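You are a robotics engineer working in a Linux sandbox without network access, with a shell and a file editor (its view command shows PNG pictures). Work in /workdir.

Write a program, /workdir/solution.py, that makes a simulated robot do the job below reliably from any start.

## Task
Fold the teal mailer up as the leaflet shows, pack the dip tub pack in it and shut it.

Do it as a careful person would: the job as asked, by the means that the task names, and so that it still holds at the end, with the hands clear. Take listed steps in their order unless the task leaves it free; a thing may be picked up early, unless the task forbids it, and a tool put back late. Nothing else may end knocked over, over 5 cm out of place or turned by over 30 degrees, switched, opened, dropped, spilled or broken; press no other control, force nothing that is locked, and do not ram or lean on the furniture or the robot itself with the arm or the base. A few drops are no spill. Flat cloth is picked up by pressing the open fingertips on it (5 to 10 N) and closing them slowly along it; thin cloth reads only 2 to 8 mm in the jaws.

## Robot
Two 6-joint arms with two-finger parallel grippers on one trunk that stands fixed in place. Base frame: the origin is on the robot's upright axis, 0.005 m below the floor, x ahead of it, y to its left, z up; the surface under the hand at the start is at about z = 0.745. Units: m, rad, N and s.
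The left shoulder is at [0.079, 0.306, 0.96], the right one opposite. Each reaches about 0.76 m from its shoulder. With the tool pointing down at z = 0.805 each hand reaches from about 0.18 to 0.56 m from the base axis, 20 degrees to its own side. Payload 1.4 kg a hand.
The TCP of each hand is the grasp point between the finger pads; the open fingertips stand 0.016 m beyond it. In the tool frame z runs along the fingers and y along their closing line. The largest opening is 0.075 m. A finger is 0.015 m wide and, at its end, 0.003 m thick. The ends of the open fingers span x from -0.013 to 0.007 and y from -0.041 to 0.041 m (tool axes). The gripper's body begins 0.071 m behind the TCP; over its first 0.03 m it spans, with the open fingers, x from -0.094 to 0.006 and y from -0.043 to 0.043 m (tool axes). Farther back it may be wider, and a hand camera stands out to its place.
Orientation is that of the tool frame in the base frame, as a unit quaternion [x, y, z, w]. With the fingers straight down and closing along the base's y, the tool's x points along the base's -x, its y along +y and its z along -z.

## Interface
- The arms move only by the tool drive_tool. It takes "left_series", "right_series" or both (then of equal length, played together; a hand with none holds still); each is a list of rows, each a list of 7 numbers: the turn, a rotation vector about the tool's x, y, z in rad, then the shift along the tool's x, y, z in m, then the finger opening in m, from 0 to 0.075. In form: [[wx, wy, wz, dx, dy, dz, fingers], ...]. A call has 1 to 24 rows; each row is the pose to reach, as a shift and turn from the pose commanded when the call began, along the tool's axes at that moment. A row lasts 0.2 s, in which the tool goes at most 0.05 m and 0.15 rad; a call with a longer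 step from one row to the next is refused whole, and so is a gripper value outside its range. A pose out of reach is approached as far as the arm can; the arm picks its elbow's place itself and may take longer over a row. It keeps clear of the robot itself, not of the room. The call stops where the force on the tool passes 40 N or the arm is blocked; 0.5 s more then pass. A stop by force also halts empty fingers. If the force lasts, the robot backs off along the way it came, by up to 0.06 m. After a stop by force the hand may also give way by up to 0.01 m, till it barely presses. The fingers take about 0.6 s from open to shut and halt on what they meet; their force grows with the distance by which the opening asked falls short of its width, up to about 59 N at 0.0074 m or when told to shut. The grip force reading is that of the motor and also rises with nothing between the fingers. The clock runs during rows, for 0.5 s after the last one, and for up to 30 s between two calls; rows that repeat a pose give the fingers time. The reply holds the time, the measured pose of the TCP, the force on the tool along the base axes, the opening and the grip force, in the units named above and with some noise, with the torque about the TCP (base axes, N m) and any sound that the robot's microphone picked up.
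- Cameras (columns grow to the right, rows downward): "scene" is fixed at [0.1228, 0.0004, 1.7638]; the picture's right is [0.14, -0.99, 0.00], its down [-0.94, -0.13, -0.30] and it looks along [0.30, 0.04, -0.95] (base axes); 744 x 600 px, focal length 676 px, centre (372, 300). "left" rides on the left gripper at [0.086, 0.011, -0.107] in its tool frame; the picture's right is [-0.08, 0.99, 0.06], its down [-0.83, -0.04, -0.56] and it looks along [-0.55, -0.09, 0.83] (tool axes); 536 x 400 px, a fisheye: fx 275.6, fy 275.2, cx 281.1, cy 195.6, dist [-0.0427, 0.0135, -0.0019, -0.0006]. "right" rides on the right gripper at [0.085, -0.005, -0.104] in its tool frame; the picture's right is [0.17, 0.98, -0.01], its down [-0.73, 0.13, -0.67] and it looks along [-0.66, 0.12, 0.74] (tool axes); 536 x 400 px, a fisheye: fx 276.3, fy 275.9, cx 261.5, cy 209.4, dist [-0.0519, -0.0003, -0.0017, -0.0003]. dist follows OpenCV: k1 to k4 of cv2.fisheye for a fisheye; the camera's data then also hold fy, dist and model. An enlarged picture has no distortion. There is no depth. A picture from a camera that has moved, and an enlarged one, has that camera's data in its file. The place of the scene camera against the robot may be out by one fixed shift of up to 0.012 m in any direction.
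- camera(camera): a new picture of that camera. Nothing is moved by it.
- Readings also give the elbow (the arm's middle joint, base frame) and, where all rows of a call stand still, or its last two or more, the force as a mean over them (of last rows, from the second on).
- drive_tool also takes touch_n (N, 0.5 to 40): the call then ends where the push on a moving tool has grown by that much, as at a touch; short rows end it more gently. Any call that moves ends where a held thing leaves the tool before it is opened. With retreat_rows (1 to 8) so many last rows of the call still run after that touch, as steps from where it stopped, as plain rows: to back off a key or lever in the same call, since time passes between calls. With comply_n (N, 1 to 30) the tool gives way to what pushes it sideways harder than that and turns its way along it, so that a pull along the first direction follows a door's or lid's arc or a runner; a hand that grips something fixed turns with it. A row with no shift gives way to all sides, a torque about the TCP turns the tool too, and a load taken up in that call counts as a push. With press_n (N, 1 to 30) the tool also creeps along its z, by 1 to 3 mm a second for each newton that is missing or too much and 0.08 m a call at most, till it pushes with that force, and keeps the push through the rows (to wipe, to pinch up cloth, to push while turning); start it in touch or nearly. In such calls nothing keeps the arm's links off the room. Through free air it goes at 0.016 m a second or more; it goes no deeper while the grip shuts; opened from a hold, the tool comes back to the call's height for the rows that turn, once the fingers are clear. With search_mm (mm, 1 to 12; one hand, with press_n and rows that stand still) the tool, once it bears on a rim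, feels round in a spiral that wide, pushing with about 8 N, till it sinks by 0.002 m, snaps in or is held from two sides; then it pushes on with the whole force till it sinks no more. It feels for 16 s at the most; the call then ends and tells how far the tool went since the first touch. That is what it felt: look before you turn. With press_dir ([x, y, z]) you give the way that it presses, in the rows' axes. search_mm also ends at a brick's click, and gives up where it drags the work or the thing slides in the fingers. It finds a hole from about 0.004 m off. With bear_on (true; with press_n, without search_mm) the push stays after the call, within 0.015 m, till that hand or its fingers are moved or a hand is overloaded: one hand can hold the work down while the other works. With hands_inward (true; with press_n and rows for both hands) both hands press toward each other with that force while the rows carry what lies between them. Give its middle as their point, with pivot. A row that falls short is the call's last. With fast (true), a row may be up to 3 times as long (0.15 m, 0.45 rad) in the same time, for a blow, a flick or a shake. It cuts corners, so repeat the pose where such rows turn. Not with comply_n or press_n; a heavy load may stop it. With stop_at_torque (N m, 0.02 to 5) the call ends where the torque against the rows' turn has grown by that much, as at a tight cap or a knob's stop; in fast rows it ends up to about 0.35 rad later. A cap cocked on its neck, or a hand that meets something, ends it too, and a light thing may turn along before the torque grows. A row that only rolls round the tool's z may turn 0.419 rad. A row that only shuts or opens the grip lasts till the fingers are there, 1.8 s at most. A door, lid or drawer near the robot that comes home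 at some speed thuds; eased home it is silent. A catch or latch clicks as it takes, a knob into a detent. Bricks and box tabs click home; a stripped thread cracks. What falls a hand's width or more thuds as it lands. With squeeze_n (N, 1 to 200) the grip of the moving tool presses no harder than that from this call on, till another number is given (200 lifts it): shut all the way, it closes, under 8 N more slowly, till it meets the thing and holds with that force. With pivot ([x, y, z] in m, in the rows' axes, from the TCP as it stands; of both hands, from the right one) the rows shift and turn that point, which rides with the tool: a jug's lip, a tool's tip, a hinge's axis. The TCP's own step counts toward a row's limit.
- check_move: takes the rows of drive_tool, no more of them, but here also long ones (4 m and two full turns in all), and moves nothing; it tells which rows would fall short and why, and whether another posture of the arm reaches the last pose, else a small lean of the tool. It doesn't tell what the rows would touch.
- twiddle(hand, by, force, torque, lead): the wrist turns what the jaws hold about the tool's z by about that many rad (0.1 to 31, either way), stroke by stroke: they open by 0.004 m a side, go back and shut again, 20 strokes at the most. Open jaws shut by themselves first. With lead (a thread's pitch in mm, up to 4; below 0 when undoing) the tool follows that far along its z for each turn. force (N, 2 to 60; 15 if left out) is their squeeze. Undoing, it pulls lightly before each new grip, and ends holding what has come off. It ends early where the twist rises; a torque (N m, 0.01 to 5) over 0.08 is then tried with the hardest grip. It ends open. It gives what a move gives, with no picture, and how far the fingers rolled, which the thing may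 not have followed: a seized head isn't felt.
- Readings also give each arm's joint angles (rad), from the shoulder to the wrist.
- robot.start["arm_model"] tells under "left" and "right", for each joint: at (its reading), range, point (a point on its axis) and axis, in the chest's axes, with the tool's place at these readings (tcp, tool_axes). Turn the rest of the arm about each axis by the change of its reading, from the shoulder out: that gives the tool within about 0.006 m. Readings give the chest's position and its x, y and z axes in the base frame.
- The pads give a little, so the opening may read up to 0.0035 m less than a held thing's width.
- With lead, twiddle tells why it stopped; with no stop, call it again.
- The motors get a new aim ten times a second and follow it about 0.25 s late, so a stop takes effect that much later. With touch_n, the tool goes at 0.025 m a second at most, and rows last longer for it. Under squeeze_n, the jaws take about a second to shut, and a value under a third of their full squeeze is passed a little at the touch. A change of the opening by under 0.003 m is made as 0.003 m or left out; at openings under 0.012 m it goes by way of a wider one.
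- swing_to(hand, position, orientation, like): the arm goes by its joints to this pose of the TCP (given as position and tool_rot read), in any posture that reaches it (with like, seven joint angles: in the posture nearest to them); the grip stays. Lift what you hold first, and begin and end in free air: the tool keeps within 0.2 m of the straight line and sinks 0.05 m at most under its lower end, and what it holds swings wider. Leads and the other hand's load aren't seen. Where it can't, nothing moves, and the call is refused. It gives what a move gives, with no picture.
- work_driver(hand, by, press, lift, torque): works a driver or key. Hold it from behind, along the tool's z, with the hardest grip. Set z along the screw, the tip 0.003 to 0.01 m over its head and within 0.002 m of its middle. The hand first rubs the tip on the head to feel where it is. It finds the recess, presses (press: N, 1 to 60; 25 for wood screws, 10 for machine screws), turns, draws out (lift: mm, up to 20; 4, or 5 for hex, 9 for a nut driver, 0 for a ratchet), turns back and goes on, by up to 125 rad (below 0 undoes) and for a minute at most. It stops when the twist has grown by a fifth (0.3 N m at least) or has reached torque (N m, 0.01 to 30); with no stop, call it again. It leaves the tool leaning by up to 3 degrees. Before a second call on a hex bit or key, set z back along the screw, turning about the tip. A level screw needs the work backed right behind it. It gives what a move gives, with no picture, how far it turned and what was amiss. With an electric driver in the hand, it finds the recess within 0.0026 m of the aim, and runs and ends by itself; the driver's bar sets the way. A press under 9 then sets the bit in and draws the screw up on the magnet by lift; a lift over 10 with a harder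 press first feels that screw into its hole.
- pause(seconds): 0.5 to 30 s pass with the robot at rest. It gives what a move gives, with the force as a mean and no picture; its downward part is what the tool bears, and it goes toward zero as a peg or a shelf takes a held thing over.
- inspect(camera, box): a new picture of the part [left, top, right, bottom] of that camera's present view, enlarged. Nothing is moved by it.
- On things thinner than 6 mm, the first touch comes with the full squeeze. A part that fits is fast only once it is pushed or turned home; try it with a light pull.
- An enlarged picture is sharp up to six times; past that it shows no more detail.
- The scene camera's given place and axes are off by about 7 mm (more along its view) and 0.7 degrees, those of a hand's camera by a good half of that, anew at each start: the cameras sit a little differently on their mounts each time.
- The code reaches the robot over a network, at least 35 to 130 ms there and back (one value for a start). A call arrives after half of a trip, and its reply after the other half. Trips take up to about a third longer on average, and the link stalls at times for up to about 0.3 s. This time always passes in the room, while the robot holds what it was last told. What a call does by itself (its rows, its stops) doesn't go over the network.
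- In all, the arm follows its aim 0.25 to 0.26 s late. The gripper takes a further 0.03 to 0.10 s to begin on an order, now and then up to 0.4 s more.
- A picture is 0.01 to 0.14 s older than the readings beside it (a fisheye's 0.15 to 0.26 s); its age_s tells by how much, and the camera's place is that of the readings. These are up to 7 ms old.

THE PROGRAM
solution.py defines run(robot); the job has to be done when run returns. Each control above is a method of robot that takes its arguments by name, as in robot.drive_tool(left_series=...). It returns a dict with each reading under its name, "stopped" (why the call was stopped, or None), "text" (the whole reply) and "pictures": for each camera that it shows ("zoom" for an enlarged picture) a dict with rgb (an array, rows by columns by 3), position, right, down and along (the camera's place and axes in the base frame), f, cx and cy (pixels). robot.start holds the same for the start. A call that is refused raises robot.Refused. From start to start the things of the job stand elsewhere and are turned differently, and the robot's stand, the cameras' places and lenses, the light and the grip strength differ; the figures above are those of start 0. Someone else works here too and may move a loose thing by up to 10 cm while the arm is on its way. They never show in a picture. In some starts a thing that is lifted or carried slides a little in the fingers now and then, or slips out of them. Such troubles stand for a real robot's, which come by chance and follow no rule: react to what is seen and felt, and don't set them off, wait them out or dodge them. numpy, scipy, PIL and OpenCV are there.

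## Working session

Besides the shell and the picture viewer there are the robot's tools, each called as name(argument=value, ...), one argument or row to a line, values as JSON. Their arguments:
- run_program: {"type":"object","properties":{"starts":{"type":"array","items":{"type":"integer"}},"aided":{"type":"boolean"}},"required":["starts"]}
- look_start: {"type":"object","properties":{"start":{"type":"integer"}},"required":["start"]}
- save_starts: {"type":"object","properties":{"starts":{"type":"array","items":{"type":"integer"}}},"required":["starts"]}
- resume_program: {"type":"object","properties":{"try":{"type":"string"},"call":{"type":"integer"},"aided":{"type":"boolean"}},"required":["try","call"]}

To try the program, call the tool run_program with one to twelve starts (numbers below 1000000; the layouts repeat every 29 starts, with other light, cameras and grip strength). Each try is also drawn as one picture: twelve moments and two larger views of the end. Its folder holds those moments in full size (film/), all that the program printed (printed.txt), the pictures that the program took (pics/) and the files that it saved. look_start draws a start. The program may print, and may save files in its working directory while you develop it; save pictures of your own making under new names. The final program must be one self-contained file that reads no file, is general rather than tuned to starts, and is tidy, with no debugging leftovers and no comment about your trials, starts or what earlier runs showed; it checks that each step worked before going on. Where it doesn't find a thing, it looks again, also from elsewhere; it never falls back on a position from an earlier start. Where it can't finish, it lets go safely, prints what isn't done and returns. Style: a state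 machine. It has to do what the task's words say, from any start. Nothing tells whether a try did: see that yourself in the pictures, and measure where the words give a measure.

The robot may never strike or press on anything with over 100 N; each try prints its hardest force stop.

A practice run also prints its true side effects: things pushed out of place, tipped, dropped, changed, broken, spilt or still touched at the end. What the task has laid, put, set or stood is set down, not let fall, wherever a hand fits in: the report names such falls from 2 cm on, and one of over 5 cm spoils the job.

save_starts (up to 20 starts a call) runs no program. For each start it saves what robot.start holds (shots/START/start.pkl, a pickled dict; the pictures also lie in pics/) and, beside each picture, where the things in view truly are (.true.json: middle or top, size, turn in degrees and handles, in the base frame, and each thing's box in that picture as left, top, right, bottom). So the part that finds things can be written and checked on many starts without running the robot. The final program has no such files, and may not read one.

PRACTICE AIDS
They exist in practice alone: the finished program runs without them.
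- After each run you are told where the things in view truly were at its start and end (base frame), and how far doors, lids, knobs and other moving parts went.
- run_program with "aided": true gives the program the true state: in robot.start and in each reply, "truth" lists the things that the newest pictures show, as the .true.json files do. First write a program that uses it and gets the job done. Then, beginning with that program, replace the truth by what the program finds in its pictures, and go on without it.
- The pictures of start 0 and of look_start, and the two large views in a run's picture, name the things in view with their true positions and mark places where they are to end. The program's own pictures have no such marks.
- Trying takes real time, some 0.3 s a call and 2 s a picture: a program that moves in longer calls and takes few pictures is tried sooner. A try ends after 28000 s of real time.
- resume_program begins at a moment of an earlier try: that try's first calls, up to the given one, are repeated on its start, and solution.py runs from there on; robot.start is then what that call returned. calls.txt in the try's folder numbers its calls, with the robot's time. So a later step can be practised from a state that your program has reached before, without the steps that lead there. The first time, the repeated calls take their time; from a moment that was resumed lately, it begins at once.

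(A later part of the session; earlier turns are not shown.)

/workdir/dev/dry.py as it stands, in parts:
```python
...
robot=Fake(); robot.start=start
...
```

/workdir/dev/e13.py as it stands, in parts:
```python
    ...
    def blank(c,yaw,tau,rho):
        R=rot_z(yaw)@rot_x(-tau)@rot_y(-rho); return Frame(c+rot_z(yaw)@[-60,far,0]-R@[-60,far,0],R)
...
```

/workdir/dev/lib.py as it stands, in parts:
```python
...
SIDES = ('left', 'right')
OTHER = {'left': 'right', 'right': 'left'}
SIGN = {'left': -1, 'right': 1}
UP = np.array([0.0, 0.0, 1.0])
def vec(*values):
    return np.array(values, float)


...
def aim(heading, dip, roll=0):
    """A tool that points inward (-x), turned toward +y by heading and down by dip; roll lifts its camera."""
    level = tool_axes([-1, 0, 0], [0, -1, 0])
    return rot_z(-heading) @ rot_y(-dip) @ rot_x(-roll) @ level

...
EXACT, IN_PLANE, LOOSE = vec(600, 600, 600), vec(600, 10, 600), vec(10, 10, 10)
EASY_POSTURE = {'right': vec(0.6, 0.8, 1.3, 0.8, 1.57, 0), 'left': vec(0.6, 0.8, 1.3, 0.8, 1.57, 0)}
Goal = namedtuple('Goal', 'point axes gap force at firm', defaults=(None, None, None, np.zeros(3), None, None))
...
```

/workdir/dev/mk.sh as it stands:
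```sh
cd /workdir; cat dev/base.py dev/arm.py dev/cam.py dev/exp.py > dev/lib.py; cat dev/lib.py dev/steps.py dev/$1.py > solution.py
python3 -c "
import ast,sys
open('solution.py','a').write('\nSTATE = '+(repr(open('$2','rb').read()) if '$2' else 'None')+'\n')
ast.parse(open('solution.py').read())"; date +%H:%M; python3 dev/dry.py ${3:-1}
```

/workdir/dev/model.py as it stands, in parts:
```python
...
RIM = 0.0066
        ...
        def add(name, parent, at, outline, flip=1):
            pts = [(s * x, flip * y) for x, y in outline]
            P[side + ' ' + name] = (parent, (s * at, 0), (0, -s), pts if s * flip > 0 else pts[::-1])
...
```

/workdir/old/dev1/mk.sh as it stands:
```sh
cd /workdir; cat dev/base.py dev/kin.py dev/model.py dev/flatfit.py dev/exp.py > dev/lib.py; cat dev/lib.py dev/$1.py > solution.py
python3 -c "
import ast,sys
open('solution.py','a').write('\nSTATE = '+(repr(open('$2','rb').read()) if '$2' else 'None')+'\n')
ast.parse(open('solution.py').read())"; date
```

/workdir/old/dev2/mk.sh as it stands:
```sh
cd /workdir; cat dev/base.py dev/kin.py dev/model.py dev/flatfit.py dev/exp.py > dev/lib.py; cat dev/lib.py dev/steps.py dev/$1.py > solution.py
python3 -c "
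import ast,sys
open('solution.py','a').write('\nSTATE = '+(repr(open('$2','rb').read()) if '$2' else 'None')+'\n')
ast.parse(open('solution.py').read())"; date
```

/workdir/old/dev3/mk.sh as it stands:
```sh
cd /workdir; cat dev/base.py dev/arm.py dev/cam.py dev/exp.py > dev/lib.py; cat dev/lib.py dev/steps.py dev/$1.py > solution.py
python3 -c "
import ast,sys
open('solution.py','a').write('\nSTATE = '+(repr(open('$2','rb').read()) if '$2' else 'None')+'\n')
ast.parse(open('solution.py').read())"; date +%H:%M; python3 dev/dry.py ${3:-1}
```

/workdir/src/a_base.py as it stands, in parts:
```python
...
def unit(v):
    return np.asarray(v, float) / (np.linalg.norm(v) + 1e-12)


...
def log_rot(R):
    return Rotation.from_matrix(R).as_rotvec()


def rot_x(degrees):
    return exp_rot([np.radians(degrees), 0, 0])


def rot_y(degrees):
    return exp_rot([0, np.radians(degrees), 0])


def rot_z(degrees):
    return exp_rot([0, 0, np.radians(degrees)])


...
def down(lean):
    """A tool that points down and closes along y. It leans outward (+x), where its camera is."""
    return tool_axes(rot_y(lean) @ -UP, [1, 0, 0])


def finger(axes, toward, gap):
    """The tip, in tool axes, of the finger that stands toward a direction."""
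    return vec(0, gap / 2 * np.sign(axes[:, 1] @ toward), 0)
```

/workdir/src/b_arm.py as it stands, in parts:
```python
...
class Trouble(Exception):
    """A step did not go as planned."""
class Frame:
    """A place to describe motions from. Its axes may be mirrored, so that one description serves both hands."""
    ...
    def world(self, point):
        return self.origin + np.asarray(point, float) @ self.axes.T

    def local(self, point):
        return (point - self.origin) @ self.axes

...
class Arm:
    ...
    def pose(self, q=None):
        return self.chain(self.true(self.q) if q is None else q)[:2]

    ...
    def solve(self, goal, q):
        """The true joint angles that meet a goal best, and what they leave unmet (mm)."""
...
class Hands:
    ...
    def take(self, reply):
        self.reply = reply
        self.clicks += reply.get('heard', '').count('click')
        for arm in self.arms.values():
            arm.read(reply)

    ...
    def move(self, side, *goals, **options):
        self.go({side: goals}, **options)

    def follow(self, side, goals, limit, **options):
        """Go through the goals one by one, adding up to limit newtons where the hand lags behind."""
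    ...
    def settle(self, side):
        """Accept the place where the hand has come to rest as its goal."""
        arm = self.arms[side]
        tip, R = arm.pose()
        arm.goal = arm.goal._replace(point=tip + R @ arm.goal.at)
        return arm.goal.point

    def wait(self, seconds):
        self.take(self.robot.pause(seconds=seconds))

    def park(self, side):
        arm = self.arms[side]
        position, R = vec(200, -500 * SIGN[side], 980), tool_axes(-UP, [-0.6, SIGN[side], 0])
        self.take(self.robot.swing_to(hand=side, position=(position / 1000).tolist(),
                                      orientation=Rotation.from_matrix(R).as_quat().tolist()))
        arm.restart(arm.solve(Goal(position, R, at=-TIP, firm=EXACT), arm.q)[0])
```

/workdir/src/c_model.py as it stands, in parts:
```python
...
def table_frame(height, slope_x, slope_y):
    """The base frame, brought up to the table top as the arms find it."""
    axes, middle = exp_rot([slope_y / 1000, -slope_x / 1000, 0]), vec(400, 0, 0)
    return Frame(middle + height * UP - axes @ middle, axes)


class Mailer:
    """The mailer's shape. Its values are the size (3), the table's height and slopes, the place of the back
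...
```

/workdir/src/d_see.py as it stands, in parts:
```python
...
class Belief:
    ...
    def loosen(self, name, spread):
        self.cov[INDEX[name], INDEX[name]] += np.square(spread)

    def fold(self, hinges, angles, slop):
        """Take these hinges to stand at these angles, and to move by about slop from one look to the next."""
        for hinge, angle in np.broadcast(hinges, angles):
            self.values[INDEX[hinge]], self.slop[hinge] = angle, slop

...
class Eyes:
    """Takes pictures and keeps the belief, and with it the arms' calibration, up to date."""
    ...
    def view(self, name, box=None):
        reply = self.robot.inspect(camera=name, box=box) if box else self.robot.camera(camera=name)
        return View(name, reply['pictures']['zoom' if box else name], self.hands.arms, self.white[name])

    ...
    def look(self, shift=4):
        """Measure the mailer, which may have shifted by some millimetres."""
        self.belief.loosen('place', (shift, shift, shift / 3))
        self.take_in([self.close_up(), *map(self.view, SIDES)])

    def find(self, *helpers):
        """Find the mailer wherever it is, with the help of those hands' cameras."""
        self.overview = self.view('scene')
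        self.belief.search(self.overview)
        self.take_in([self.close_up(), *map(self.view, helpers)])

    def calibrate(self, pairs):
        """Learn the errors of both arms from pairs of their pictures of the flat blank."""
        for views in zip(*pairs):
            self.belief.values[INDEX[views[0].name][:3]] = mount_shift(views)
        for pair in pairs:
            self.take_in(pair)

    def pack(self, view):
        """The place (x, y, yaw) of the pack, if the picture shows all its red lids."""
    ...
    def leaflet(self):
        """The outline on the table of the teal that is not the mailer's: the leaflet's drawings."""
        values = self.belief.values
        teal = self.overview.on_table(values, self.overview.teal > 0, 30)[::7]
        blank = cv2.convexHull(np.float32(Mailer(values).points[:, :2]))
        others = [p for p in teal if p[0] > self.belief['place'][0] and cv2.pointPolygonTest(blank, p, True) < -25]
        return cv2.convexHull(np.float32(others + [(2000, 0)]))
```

```bash
cd /workdir && cat > src/e_bench.py <<'E'


BALL = vec(0, 0, -5)
BOTH_WALLS = ('front', 'back')


def parts(side, *names):
    return [f'{side} {name}' for name in names]


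class Bench:
    """The hands and eyes at the table, with the moves that many steps share."""

    def __init__(self, robot):
        self.robot, self.hands = robot, Hands(robot)
        self.eyes = Eyes(robot, self.hands)
        self.holds = dict.fromkeys(SIDES)

    @property
    def belief(self):
        return self.eyes.belief

    def box(self, side='right', panel='floor'):
        return Mailer(self.belief.values).frame(side, panel)

    def place(self, x, y, yaw, side='right'):
        """The frame that the mailer's floor would have at that place on the table."""
        table = table_frame(*self.belief['table'])
        return Frame(table.world([x, y, 1.5]), table.axes @ rot_z(yaw) * (SIGN[side], 1, 1))

    def where(self):
        """The place (x, y, yaw) of the floor's middle, were the floor flat on the table."""
        place = self.belief['place']
        return place - rot_z(place[2])[:, 1] * self.belief['size'][1]

    def hand(self, side):
        """The floor's frame as seen from that side, a way to move that hand, and the mailer's size."""
        return self.box(side), partial(self.hands.move, side), *self.belief['size']

    def require(self, condition, complaint):
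        if not condition:
            raise Trouble(complaint)

    def aside(self, side):
        """A point beside the mailer where the hand has room to turn."""
        x, y, _ = self.where()
        return self.place(max(x, 320), min(y, 120), -90, side).world([self.belief['size'][0] + 160, -30, 130])

    def turn_for(self, side, goal):
        """Bring the hand, beside the mailer, into the posture for a goal."""
        self.free(side)
        self.hands.move(side, goal._replace(point=self.aside(side), at=np.zeros(3), force=np.zeros(3), firm=LOOSE),
                        by_joints=True)

    def pinch(self, side, thing, widths=(1, 4.5), squeeze=200):
        self.hands.move(side, Goal(gap=0), Goal(), Goal(), squeeze_n=squeeze)
        self.holds[side] = thing
        self.check_grip(side, widths)

    def check_grip(self, side, widths=(1, 4.5)):
        self.require(widths[0] < self.hands.arms[side].gap < widths[1], f'the {side} hand has no {self.holds[side]}')

    def let_go(self, side, spread=35, back=70):
        """Take the force off, open the jaws if they hold something, and back off."""
        arm, go = self.hands.arms[side], partial(self.hands.move, side)
        point, axes = self.hands.settle(side), arm.pose()[1]
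        grips = arm.gap > arm.goal.gap + 1
        point, self.holds[side] = point + 15 * UP * (not grips), None
        go(Goal(), Goal(gap=min(75, arm.gap + spread * grips)), Goal(point, axes), Goal(point - back * axes[:, 2], axes))

    def free(self, side):
        if self.holds[side]:
            self.let_go(side)
            self.stand_by(side)

    def stand_by(self, side):
        self.hands.move(side, Goal(self.aside(side), at=np.zeros(3), firm=LOOSE))

    def hold_front(self, side, press=12, u=35, z=24):
        """Take the front wall from above, stand it upright and press it on the table."""
        def grip(angle, out=0, gap=None, force=0):
            R = rot_x(90 - angle)
            point = vec(u, -w, 0) + R @ (z * UP - out * down(20)[:, 2])
            return self.box(side)(point, R @ down(20), gap, -force * UP, firm=EXACT)

        if self.holds[side] != 'front wall':
            _, go, a, w, H = self.hand(side)
            self.free(OTHER[side])
            self.turn_for(side, grip(80, gap=40))
            self.eyes.look()
            angle = self.belief['front']
            go(grip(angle, H + 10))
            go(grip(angle), step=15)
            self.pinch(side, 'front wall')
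            go(grip(angle, force=press / 2), grip(90, force=press))
            self.belief.fold('front', 89, self.belief.slop['front'])

    def hold_side(self, side):
        """Take a finished side wall from above."""
        def grip(z):
            return self.box(side)([a - RIM / 2, 0, z], rot_x(35) @ aim(0, 90), 35, firm=IN_PLANE)

        if self.holds[side] != 'side wall':
            _, go, a, w, H = self.hand(side)
            self.turn_for(side, grip(H))
            self.eyes.look()
            go(grip(H + 25))
            go(grip(25), step=10)
            self.pinch(side, 'side wall', (7, 12))
            self.hands.settle(side)
            go(Goal(axes=self.hands.arms[side].pose()[1], force=-5 * UP, firm=EXACT))

    def awkwardness(self, side, goal):
        """How many degrees the arm falls short of a goal's orientation; large if it misses the point."""
        arm = self.hands.arms[side]
        q, unmet = arm.solve(goal, EASY_POSTURE)
        return np.degrees(np.linalg.norm(log_rot(goal.axes.T @ arm.pose(q)[1]))) + 20 * max(0, unmet - 3)
E
cat > src/f_blank.py <<'E'


class BlankSteps(Bench):
    """From the flat blank to standing front and back walls."""

    VIEWPOINTS = (((200, -30, 170), aim(0, 86)), ((160, 40, 140), aim(-10, 55, -45)), ((170, -20, 90), aim(15, 35)),
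                  ((120, -70, 120), aim(70, 45)), ((130, -40, 110), down(20)))

    def survey(self):
        """Find the blank, the pack and the leaflet, and calibrate both arms on the blank."""
        x, y, _ = self.where()
        pairs = []
        for point, axes in self.VIEWPOINTS:
            self.hands.go({side: [self.place(np.clip(x, 340, 400), min(y, 150), -90, side)(point, axes, 75)]
                           for side in SIDES}, by_joints=True)
            self.hands.wait(0.5)
            pairs.append([self.eyes.view(side) for side in SIDES])
        self.eyes.calibrate(pairs)
        self.look_around()
        self.leaflet = self.eyes.leaflet()
        a, w, H = self.belief['size']
        x = self.where()[0]
        self.blank_x = max(x - H, min(np.clip(x, 300, 420), self.leaflet[:, 0, 0].min() - 3 * w - 2 * H))
        self.box_x = max(x - H, np.clip(x, 375, 420))
        self.surveyed = True

    def look_around(self):
        """Clear the scene camera's view and find the mailer and the pack."""
        self.hands.go({side: [self.place(260, 0, -90, side)([430, 0, 200], aim(30, 70))] for side in SIDES}, by_joints=True)
        self.eyes.find()
        self.pack = self.eyes.pack(self.eyes.overview)

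    def is_aligned(self):
        return np.all(np.abs(self.where() - (self.blank_x, 70, -92)) < (20, 30, 5))

    def align(self):
        """Drag the blank, with a fingertip on each side, to where both hands can work on it."""
        a, w, H = self.belief['size']
        start, target = self.where(), vec(self.blank_x, 70, -92)
        spots = {'left': a + H / 2, 'right': np.interp(start[1], (100, 300), (a - 25, a + 1.5 * H))}

        def touch(side, t, z, force=0):
            here, ahead = (self.place(*(start + (target - start) * s), side).world([spots[side], 0, z]) for s in (t, t + 0.1))
            frame = self.place(0, 0, -90, side)
            pull = 0.4 * unit(ahead - here) @ frame.axes * (t > 0)
            return frame(frame.local(here), down(20), 0, force * (pull - UP))

        self.hands.go({side: [touch(side, 0, 70)] for side in SIDES}, by_joints=True)
        self.hands.go({side: [touch(side, 0, 15)] for side in SIDES})
        self.eyes.look()
        self.hands.go({side: [touch(side, 0, 3, 1), touch(side, 0, 3, 6)] for side in SIDES}, step=5)
        self.hands.go({side: [touch(side, t, 3, 6) for t in np.linspace(0.01, 1, 20)] for side in SIDES})
        for side in SIDES:
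            self.hands.settle(side)
        self.hands.go({side: [Goal(), touch(side, 1, 70)] for side in SIDES})
        self.look_around()

    def fold_back(self):
        """Lift the blank by its right strip, take it over by its front and roll it about the back wall's hinge."""
        self.pinch_strip(self.ease_strip())
        self.hand_over()
        self.crease_back()

    def ease_strip(self):
        """Rub the right strip's edge up with the flat of the fingers; it then stays a little off the table."""
        left, go_left, a, w, H = self.hand('left')
        box, go, *_ = self.hand('right')
        end = a + 2 * H + RIM - 1.2
        self.hands.go({'left': [left([60, 0, 70], aim(20, 62), 0)], 'right': [box([end + 15, 0, 70], aim(0, 86), 0)]},
                      by_joints=True)
        self.hands.go({'left': [left([30, 0, 14])], 'right': [box([end + 12, 0, 20], aim(0, 86), firm=EXACT)]})
        self.eyes.look()
        left, box = self.box('left'), self.box('right')
        go_left(left([30, 0, 2], force=-UP), step=3)
        self.hands.settle('left')
        go_left(Goal(force=-10 * UP))
        self.holds['left'] = 'floor'
        go(box([end + 7, 0, 5]))
        go(box([end + 6, 0, -2.5], force=-UP), box([end - 3, 0, -2.5], force=(-1.5, 0, -1)), step=3)
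        self.hands.settle('right')
        go(box(force=(-3, 0, -0.5)))
        edge = box.local(self.hands.settle('right'))

        def rub(z, force):
            return box(edge + (-z * z / 150, 0, z), force=(-force, 0, 0))

        go(*[rub(z, 3) for z in (5, 10, 16, 21, 26)], step=3)
        self.hands.wait(4)
        go(*[rub(z, 2.5) for z in (21, 16, 10, 5)], rub(5, 0), box(edge + (10, 0, 5)), step=3)
        return edge

    def pinch_strip(self, edge):
        box, go, *_ = self.hand('right')

        def scoop(u, z, dip, force=(0, 0, 0)):
            axes = rot_y(-dip) @ aim(10, 0)
            return box(edge + (u, 0, z), axes, 16, force, finger(axes, -UP, 16))

        go(scoop(8, 25, 33), scoop(5, 6, 33))
        go(scoop(4, 1, 33, -UP), scoop(-14, 1, 33, (-1.5, 0, -1)), step=3)
        go(scoop(-22, 4, 29, (-1, 0, 0)), scoop(-28, 12, 24, (-0.5, 0, 0)), step=4)
        go(box(edge + (-29, 0, 14), gap=0), squeeze_n=200)
        self.pinch('right', 'strip')
        self.let_go('left', back=40)
        self.hands.move('left', self.box('left')([300, -20, 150], aim(10, 20), 50))

    def hand_over(self):
        """Tilt the blank up on its far end, so that the left hand can fork over the front wall and the floor."""
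        box, go, a, w, H = self.hand('right')
        tip, axes = self.hands.arms['right'].pose()
        tip, axes = box.local(tip) + (3, 0, -10), rot_y(16) @ box.axes.T @ axes
        heel = vec(-60, 3 * w + 2 * H - 9, 0)
        start = self.where()
        target = vec(np.interp(start[0], (300, 420), (310, 380)), 55, -112)

        def tilted(t, pitch, roll):
            flat = self.place(*(start + (target - start) * t))
            R = flat.axes @ rot_x(-pitch) @ rot_y(-roll)
            return Frame(flat.world(heel) - R @ heel, R)

        go(*[tilted(*stage)(tip, axes, firm=EXACT) for stage in ((0, 8, 14), (0.5, 30, 12), (1, 55, 10))], step=12)
        self.check_grip('right')
        self.belief.put(tilted(1, 54, 14), 12, 5)
        self.belief.fold(PANELS[1:], 0, 2)
        self.eyes.look()
        left, go_left, *_ = self.hand('left')
        deep, axes = vec(15, 82 - w - H, 0), aim(80, 0, 180)
        go_left(left(deep - 130 * axes[:, 2] + (200, 0, 40), axes, 50), by_joints=True)
        go_left(left(deep - 110 * axes[:, 2], axes, firm=EXACT))
        go_left(left(deep), step=12)
        self.pinch('left', 'blank')
        self.let_go('right', spread=48)
        self.hands.move('right', self.place(330, 0, -90)([300, 0, 170], aim(10, 25)))
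        self.belief.loosen('lift', (5, 2, 2))
        self.eyes.look()

    def crease_back(self):
        """Press the back wall's hinge on the table and fold the floor far over it, so that it keeps a right angle."""
        held, go, a, w, H = self.hand('left')
        tip, axes = self.hands.arms['left'].pose()
        hinge, beyond = vec(0, w, 0), vec(0, 2 * w + 2 * H - 9, 0)
        tip, axes = held.local(tip) - hinge, held.axes.T @ axes * (1, -1, 1)
        far = np.interp(self.blank_x, (300, 420), (0, 1))
        spot = vec(310, 110, -112) + far * vec(60, 75, 15)
        flat = self.place(*spot, 'left')

        def roll(angle, force=0, up=0, gap=0):
            point = hinge + rot_x(-angle) @ tip + beyond - rot_x(-up) @ beyond
            return flat(point, rot_x(-min(angle, 100)) @ axes, gap, -force * UP, finger(axes, -UP, gap), EXACT)

        go(roll(55, up=50), roll(55, 1, 35), roll(57, 1, 20), step=12)
        go(roll(60, 2, 8), *[roll(angle, 4) for angle in (62, 75, 90, 100)], step=8)
        self.check_grip('left')
        go(roll(100, 2), *[roll(100, 1.5, gap=gap) for gap in range(5, 76, 5)], step=8)
        go(*[roll(angle, 2, gap=75) for angle in (110, 120, 130, 142)], roll(147, 3, gap=75), step=8)
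        self.hands.wait(12)
        go(*[roll(angle, 1, gap=75) for angle in (130, 115, 100, 85, 72)], step=8)
        self.let_go('left', back=110)
        self.hands.move('left', self.place(*spot, 'left')([200, 0, 220], down(30)))
        floor, turn = self.place(*spot), rot_x(-85)
        self.belief.put(Frame(floor.world(hinge - turn @ hinge), floor.axes @ turn), 10, 6)
        self.belief.fold('back', 85, 8)
        self.eyes.look()

    def fold_front(self):
        """Take the front wall from above, bring the floor down at the work place and fold the wall up from it."""
        _, go, a, w, H = self.hand('left')
        start, target = self.where(), vec(self.box_x, 0, -90)
        pitch = self.belief['lift'][1]
        lean = pitch + self.belief['front']

        def grip(t, pitch, lean, force=0, up=0, out=0, gap=0):
            R = rot_x(90 - lean)
            point = vec(50, w, up) + rot_x(-pitch) @ (0, -2 * w, 0) + R @ (18 * UP - out * down(20)[:, 2])
            return self.place(*(start + (target - start) * t), 'left')(point, R @ down(20), gap, -force * UP, firm=EXACT)

        self.stand_by('right')
        go(grip(0, pitch, lean, out=H + 5, gap=50))
        go(grip(0, pitch, lean, gap=50), step=15)
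        self.pinch('left', 'front wall')
        go(grip(0, 80, 80, up=15), grip(0.1, 68, 68, up=20), grip(0.4, 50, 55, up=15), grip(1, 30, 55, up=10), step=15)
        go(*[grip(1, *stage) for stage in ((22, 65, 2), (5, 75, 3), (0, 80, 5), (0, 95, 6), (0, 112, 6))], step=8)
        self.hands.wait(5)
        go(grip(1, 0, 90, 12))
        self.check_grip('left')
        self.belief.put(self.place(*target), 8, 3)
        self.belief.fold(BOTH_WALLS, (90, 72), 8)
        self.eyes.look()
E
```

```text
(no output)
```

```bash
cd /workdir && cat > src/g_sides.py <<'E'


class SideSteps(Bench):
    """The ears and the rolled side walls."""

    def fold_ear(self, side, wall):
        """Sweep an ear far into the box with a fingertip, so that it springs back to a right angle."""
        k = 1 if wall == 'back' else -1
        first, height, radii = {'back': (-40, 20, (28, 24, 32)), 'front': (-15, 32, (28, 33, 38))}[wall]
        headings = {'back': ((0, 60, 140), (-5, 0, 45)), 'front': ((0, 90, 140), (50, 25, 15))}[wall]
        push = {'back': vec(0, -1, 0), 'front': vec(0.4, 1.4, 0)}[wall]
        _, go, a, w, H = self.hand(side)

        def sweep(angle, force=0, radius=None, z=height + (H - 54) * (k < 0)):
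            R = rot_z(-k * angle)
            point = vec(a - 3, k * w, z) + R @ (radius or np.interp(angle, (30, 90, 150), radii), 6.5 * k, 0)
            return self.box(side)(point, aim(np.interp(angle, *headings), 45), 0, force * R @ push, BALL)

        self.hold_front(OTHER[side])
        self.turn_for(side, sweep(first))
        self.eyes.look()
        go(sweep(first / 2, radius=w + 20, z=H + 25), sweep(first / 2, radius=w + 20), sweep(first, radius=34))
        go(*[sweep(angle, 0.5) for angle in (0, 30, 60, 90)], *[sweep(angle, 1.2) for angle in (115, 135, 155)], step=8)
        self.hands.wait(8)
        go(*[sweep(angle) for angle in (125, 100, 70)], sweep(60, radius=70, z=H + 25), step=15)
        self.stand_by(side)
        self.belief.fold(f'{side} {wall} ear', 95, 6)
        self.eyes.look()

    def raise_strip(self, side):
        """Tip the box to get a finger under a side strip, and crease the strip so that it stays off the table."""
        _, go, a, w, H = self.hand(side)
        other, length = OTHER[side], 2 * H + RIM
        self.hold_front(other)
        self.turn_for(side, self.under(side, 0, 0))
        self.eyes.look()
        box, hold = self.box(side), self.hands.arms[other].goal
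        go(box([a + length + 30, -20, 60], aim(15, 35)), box([a + length + 14, -20, 6]))
        self.hands.move(other, Goal(), Goal(hold.point + 35 * UP), step=10)
        go(box([a + length - 15, -20, 5]), step=8)
        self.hands.move(other, Goal(hold.point), hold, step=10)
        go(*[self.under(side, angle, 2 * H - 9 - angle / 10, -20) for angle in (12, 30, 50, 62)], step=10)
        go(*[self.under(side, angle, 2 * H + out, -20) for angle, out in ((45, -14), (15, -12), (15, 25), (40, 35))], step=12)
        self.belief.fold(f'{side} outer', 24, 6)
        self.eyes.look()

    def under(self, side, angle, radius, v=0, dip=35):
        """The goal with a fingertip under a side strip that stands at that angle."""
        point = vec(self.belief['size'][0], v, 0) + rot_y(-angle) @ (radius, 0, -4)
        return self.box(side)(point, aim(15, dip), 0)

    def hold_ears(self, side):
        """Lay the flat of the fingers on both ears of a side, which stands the front and back walls upright."""
        _, go, a, w, H = self.hand(side)
        top = 0.705 * H + (0.295 * H - 3.5) * 28 / (w - 4.5)

        def lay(angle, up=0, force=0):
            point = vec(a - 6, w - 17.5, 7 + up) + rot_x(angle - 90) @ (0, 18.5 - w, top)
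            return self.box(side)(point, aim(22, 32, -8), 0, -force * UP, vec(-11.5, 0, -28), EXACT)

        if self.holds[side] != 'ears':
            self.hold_front(OTHER[side])
            self.turn_for(side, lay(90))
            self.eyes.look()
            back = self.belief['back']
            go(lay(back, 35))
            go(lay(back, 5), lay(back, 0, 0.5), lay((back + 90) / 2, 0, 1), lay(90, 0, 1), lay(90, 0, 5), step=4)
            self.holds[side] = 'ears'
            self.free(OTHER[side])
            self.belief.fold(BOTH_WALLS, 88, 8)

    def roll_side(self, side):
        """Stand a side strip up, roll it over the ears with open jaws, and press its tabs into the floor."""
        other = OTHER[side]
        if other in self.locked:
            self.hold_side(other)
        else:
            self.hold_ears(other)
        self.turn_for(side, self.under(side, 0, 0))
        self.eyes.look()
        box, go, a, w, H = self.hand(side)

        def curl(angle, gap, dip, force=0, outer=90, off=0):
            axes, R = rot_x(40) @ aim(0, dip), rot_y(90 - outer - angle)
            point = vec(a, 0, 0) + rot_y(90 - outer) @ (-3 * min(1, angle / 90), 0, H) + R @ (3 + off, 0, 30)
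            return box(point, axes, gap, R @ (-force, 0, 0), finger(axes, (-1, 0, 0), gap), IN_PLANE)

        def straddle(z, gap, dip=92, force=0):
            axes = rot_x(40) @ aim(0, dip)
            return box([a + 1.5, 0, z], axes, gap, -force * UP, finger(axes, (1, 0, 0), gap), IN_PLANE)

        outer, rim, inner = (self.belief[hinge] for hinge in parts(side, 'outer', 'rim', 'inner'))
        if rim + inner < 45:
            go(self.under(side, 8, 2 * H + 25, -20))
            go(self.under(side, 12, 2 * H - 10, -20), self.under(side, 30, 2 * H - 12, -13), self.under(side, 50, 2 * H - 14, -7),
               self.under(side, 70, H + 36, 0, 42), curl(-20, 15, 50), curl(0, 30, 55, 1), step=8)
            go(curl(30, 40, 60, 2), curl(60, 40, 65, 2), step=6)
        else:
            go(curl(rim + inner, 55, 45, outer=outer, off=45))
            go(curl(rim + inner, 55, 45, outer=outer, off=3), curl(92, 48, 55, outer=70, off=2), step=8)
        go(curl(90, 40, 68, 2), curl(112, 36, 75, 2), curl(135, 30, 82, 2), step=6)
        go(straddle(H - 32, 28, 88, 2), straddle(H - 40, 28, 90, 2), step=5)
        self.hands.wait(3)
        self.belief.fold(parts(side, 'outer', 'rim', 'inner'), 50, 8)
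        clicks = self.hands.clicks
        go(*[straddle(H - 40, gap) for gap in (22, 16, 10)], squeeze_n=200)
        self.pinch(side, 'side wall', (7, 12))
        go(Goal(), Goal(), squeeze_n=9)
        for force in (16, 22, 28):
            if self.hands.clicks < clicks + 2:
                self.hands.settle(side)
                go(Goal(force=-force * UP))
        self.require(self.hands.clicks > clicks, f'the tabs of the {side} wall did not click')
        self.locked.add(side)
        self.belief.fold(parts(side, 'front ear', 'back ear', 'outer', 'rim', 'inner'), (90, 90, 90, 80, 100), 0.5)
        self.belief.fold(BOTH_WALLS, 89, 2)
        self.hands.settle(side)
        go(Goal(axes=self.hands.arms[side].pose()[1], force=-5 * UP, firm=EXACT), squeeze_n=200)
E
cat > src/h_pack.py <<'E'


class PackSteps(Bench):
    """Handling the dip tub pack, which the right hand takes across its middle."""

    GRIP = vec(0, 0, 16)
    GRIP_WIDTHS = (34, 54)

    def pack_corners(self, place, margin=0):
        return place[:2] + vec((1, 1), (1, -1), (-1, 1), (-1, -1)) * (68 + margin, 24 + margin) @ rot_z(place[2])[:2, :2].T

    def is_clear(self, place, margin=0):
        """Whether the pack, at that place, leaves the hands and the mailer room."""
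        corners = self.pack_corners(place, margin)
        return corners[:, 0].min() > self.box_x + 95 and corners[:, 1].max() < -160

    def grasp(self, place, up=0, firm=IN_PLANE):
        return self.place(*place)(self.GRIP + up * UP, down(20), firm=firm)

    def handier(self, place, firm=IN_PLANE):
        """How awkward the grasp at a place is, and the place turned the way round that suits the hand."""
        turned = [place + (0, 0, turn) for turn in (0, 180)]
        return min(((self.awkwardness('right', self.grasp(p, firm=firm)) + 3 * np.sin(np.radians(p[2])), p) for p in turned),
                   key=lambda option: option[0])

    def find_pack(self):
        """Look for the pack from above, then with the right hand's camera from several places."""
        for side in SIDES:
            self.free(side)
        self.look_around()
        for x, y in ((300, -350), (420, -300), (420, -150)):
            if self.pack is None:
                self.hands.move('right', self.place(x, y, -90)([0, 0, 260], aim(0, 80), 75), by_joints=True)
                self.pack = self.eyes.pack(self.eyes.view('right'))
        self.require(self.pack is not None, 'the pack is not to be seen')

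    def take_pack(self, firm):
        """Grasp the pack; returns its place and the tool's axes in its frame."""
        go = partial(self.hands.move, 'right')
        place = self.handier(self.pack, firm)[1]
        go(self.grasp(place, 85, firm)._replace(gap=75), by_joints=True)
        seen = self.eyes.pack(self.eyes.view('right'))
        self.pack = None
        self.require(seen is not None and np.linalg.norm(seen[:2] - place[:2]) < 25, 'the pack is not where it was')
        place = vec(*seen[:2], place[2] + (seen[2] - place[2] + 90) % 180 - 90)
        go(self.grasp(place, 45, firm), self.grasp(place, 0, firm), step=12)
        self.pinch('right', 'pack', self.GRIP_WIDTHS, squeeze=12)
        return place, self.place(*place).axes.T @ self.hands.arms['right'].goal.axes

    def set_pack_down(self, goal):
        self.hands.move('right', goal._replace(force=-1.5 * UP), step=10)
        self.hands.move('right', Goal(gap=self.hands.arms['right'].gap + 16), Goal(), Goal(goal.point + 75 * UP, firm=LOOSE))
        self.holds['right'] = None

    def park_pack(self):
        """Set the pack down where it is out of the way and easy to take."""
        spots = [vec(self.box_x + x, y, yaw) for x in range(130, 200, 10) for y in (-215, -235, -255)
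                 for yaw in range(-180, -89, 15)]
        spot = min((spot for spot in spots if self.is_clear(spot, 8)), key=lambda spot: (
            self.awkwardness('right', self.grasp(spot)) - spot[1] / 10
            + sum(max(0, 45 + cv2.pointPolygonTest(self.leaflet, corner, True)) for corner in self.pack_corners(spot))))
        self.take_pack(vec(90, 10, 600))
        self.hands.move('right', Goal(self.hands.arms['right'].goal.point + 15 * UP, force=UP))
        self.hands.move('right', self.grasp(spot, 15)._replace(force=UP), step=20)
        self.check_grip('right', self.GRIP_WIDTHS)
        self.set_pack_down(self.grasp(spot))
        self.look_around()

    def is_packed(self):
        """Whether the pack lies within the walls."""
        box = self.box()
        corners = (self.pack_corners(self.pack, -8) - box.origin[:2]) @ box.axes[:2, :2]
        return np.all(np.abs(corners) < self.belief['size'][:2])

    def put_pack_in(self):
        _, go, a, w, H = self.hand('right')
        _, axes = self.take_pack(IN_PLANE)

        def carry(u, v, z):
            return self.box()(self.GRIP + (u, v, z), axes, force=UP, firm=EXACT)

        go(Goal(self.hands.arms['right'].goal.point + 15 * UP, force=UP), carry(a + 110, -15, 15), step=20)
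        self.eyes.look()
        self.check_grip('right', self.GRIP_WIDTHS)
        go(carry(a + 90, -15, H + 14), carry(20, -12, H + 14), carry(0, -3, H + 10), step=20)
        self.check_grip('right', self.GRIP_WIDTHS)
        self.set_pack_down(carry(0, 0, 3))
        go(self.box()([a + 30, -40, 120]))
        self.stand_by('right')
        self.look_around()
E
cat > src/i_lid.py <<'E'


class LidSteps(Bench):
    """The flap, the wings and shutting the lid."""

    def fold_flap(self):
        """Pinch the flap from above and twist it toward the front."""
        self.hold_side('right')
        _, go, a, w, H = self.hand('left')

        def grip(lid, flap, radius=16, gap=0, force=0, u=50):
            R = rot_x(self.belief['back'] - 90 + lid)
            point = vec(u, w, H) + R @ ((2 * w - 3) * UP + radius * rot_x(flap) @ UP)
            return self.box('left')(point, R @ rot_x(flap) @ down(25), gap, R @ (0, force, 0), firm=IN_PLANE)

        self.turn_for('left', grip(0, 0, gap=50))
        self.eyes.look()
        lid, flap = self.belief['lid'], self.belief['flap']
        go(grip(lid, flap, H + 25, 50, u=a + 130), grip(lid, flap, H + 20, 50))
        go(grip(lid, flap, gap=50), step=12)
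        self.pinch('left', 'flap')
        go(*[grip(lid, flap, force=1) for lid, flap in ((0, 20), (-5, 50), (-10, 75), (-15, 100))], step=8)
        self.hands.wait(6)
        go(grip(-5, 65), step=12)
        go(grip(-3, 60, gap=35), grip(-3, 60, 50, 35, u=a + 50))
        self.holds['left'] = None
        self.stand_by('left')
        self.belief.fold('flap', 56, 6)
        self.eyes.look()

    def fold_wing(self, side):
        """Push a wing in with one finger of the open jaws, then close them on it and the lid."""
        _, go, a, w, H = self.hand(side)

        def jaws(u, v, gap=50, force=(0, 0, 0), h=42):
            return self.box(side)([a - 10.7 + u, w + v, H + h], aim(0, 20, -90), gap, force, vec(0, gap / 2, 0), EXACT)

        def sweep(angle, force):
            R = rot_z(-angle)
            return jaws(*(R @ (30, 3, 0))[:2], force=R @ (0, -force, 0), h=np.interp(angle, (30, 90), (34, 42)))

        self.hold_front(OTHER[side], 14)
        self.turn_for(side, sweep(0, 0))
        self.eyes.look()
        go(jaws(110, 28, h=34), jaws(28, 28, h=34))
        go(sweep(0, 2), step=8)
        self.hands.follow(side, [sweep(angle, 3) for angle in (20, 40, 60, 80, 100)], 3, step=8)
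        go(sweep(115, 1.5), jaws(-25, -28, 50, (-1.5, 0, 0)), step=8)
        go(*[jaws(-25, v, gap, (-1, 0, 0)) for v, gap in ((-28, 30), (-19, 21), (-11, 13))], step=5)
        self.hands.wait(8)
        go(jaws(-25, -19, 21), jaws(-25, -28, 30), jaws(-20, -30), jaws(60, -30), step=12)
        self.stand_by(side)
        self.belief.fold(f'{side} wing', 95, 6)
        self.eyes.look()

    def shut_lid(self):
        """Hold flap and lid in the V of the open jaws, swing them down till the flap is in, and press the lid home."""
        _, go, a, w, H = self.hand('right')

        def tuck(lid, flap, gap=33, force=0, up=0, u=0):
            R = rot_x(lid)
            point = vec(u, w, H) + R @ ((2 * w - 3 + up) * UP + rot_x(flap) @ (0, 1.5, 29))
            axes = rot_x(max(0, lid - 25)) @ down(20)
            return self.box()(point, axes, gap, force * R @ (0, -0.2, -1), finger(down(20), (0, -1, 0), gap), IN_PLANE)

        def press(lid, lean, gap, force=0):
            point = vec(0, w, H) + rot_x(lid) @ (0, 2, 2 * w - 27)
            return self.box()(point, rot_x(lean) @ down(20), gap, -force * UP, finger(down(20), (0, 1, 0), gap), IN_PLANE)

        self.free('left')
        self.turn_for('right', tuck(0, 60, 40))
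        self.eyes.look()
        flap = self.belief['flap']
        go(tuck(0, flap, 40, up=45, u=a + 130), tuck(0, flap, 40, up=35))
        go(tuck(0, flap + 4, 40, 1), tuck(4, 88, 40, 2.5), tuck(12, 108, 36, 3.5), tuck(25, 113, force=3), step=8)
        go(tuck(40, 113, force=2.5), step=8)
        go(tuck(55, 113, force=2.5), step=8)
        go(tuck(62, 113, force=2.5), tuck(70, 112, force=2.5), step=8)
        go(press(71, 30, 33, 1), press(73, 10, 33, 1), press(75, 0, 33, 1), step=8)
        go(press(80, 0, 35, 1.5), press(90, 0, 0, 2), press(90, 0, 0, 6), step=5)
        self.hands.wait(10)
        go(press(90, 0, 0), press(65, 0, 0), step=8)
        self.stand_by('right')
        self.belief.fold(['lid', 'flap', 'left wing', 'right wing'], 90, 4)
        self.eyes.look(10)
E
cat > src/j_job.py <<'E'


class Job(BlankSteps, SideSteps, PackSteps, LidSteps):
    """The state machine. Each state is one step, and the next is chosen from how the mailer looks after it."""

    TRIES = 4

    def __init__(self, robot):
        super().__init__(robot)
        self.surveyed, self.lost, self.pack, self.locked, self.tries = False, True, None, set(), Counter()

    def next_state(self):
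        angle = self.belief
        if self.lost:
            return 'take_stock',
        if not self.surveyed:
            return 'survey',
        if angle['back'] < 45:
            if self.pack is None:
                return 'find_pack',
            if not self.is_clear(self.pack) or self.handier(self.pack)[0] > 20:
                return 'park_pack',
            return ('fold_back',) if self.is_aligned() else ('align',)
        if angle['lift'][1] > 30:
            return 'fold_front',
        open_sides = [side for side in ('right', 'left') if side not in self.locked]
        for side in open_sides:
            for wall in BOTH_WALLS:
                if angle[f'{side} {wall} ear'] < 78:
                    return 'fold_ear', side, wall
            if angle[f'{side} outer'] < 14:
                return 'raise_strip', side
        if open_sides:
            return 'roll_side', open_sides[0]
        if angle['flap'] < 35:
            if self.pack is None or any(self.holds.values()):
                return 'find_pack',
            return ('fold_flap',) if self.is_packed() else ('put_pack_in',)
        for side in ('right', 'left'):
            if angle[f'{side} wing'] < 84:
                return 'fold_wing', side
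        return ('shut_lid',) if angle['lid'] < 84 else None

    def take_stock(self):
        """Let go, move both hands away and find the mailer afresh."""
        for side in SIDES:
            if self.surveyed:
                self.let_go(side)
                self.stand_by(side)
            self.hands.park(side)
        self.eyes.find()
        self.pack, self.lost = self.eyes.pack(self.eyes.overview), False

    def step(self, state):
        self.tries[state] += 1
        try:
            getattr(self, state[0])(*state[1:])
        except (Trouble, self.robot.Refused) as trouble:
            print(' '.join(state) + ':', trouble)
            self.lost = True

    def run(self):
        while (state := self.next_state()) and self.tries[state] < self.TRIES:
            self.step(state)
        print('Not done:', ' '.join(state)) if state else print('The mailer is folded, packed and shut.')


def run(robot):
    Job(robot).run()
E
```

```text
(no output)
```

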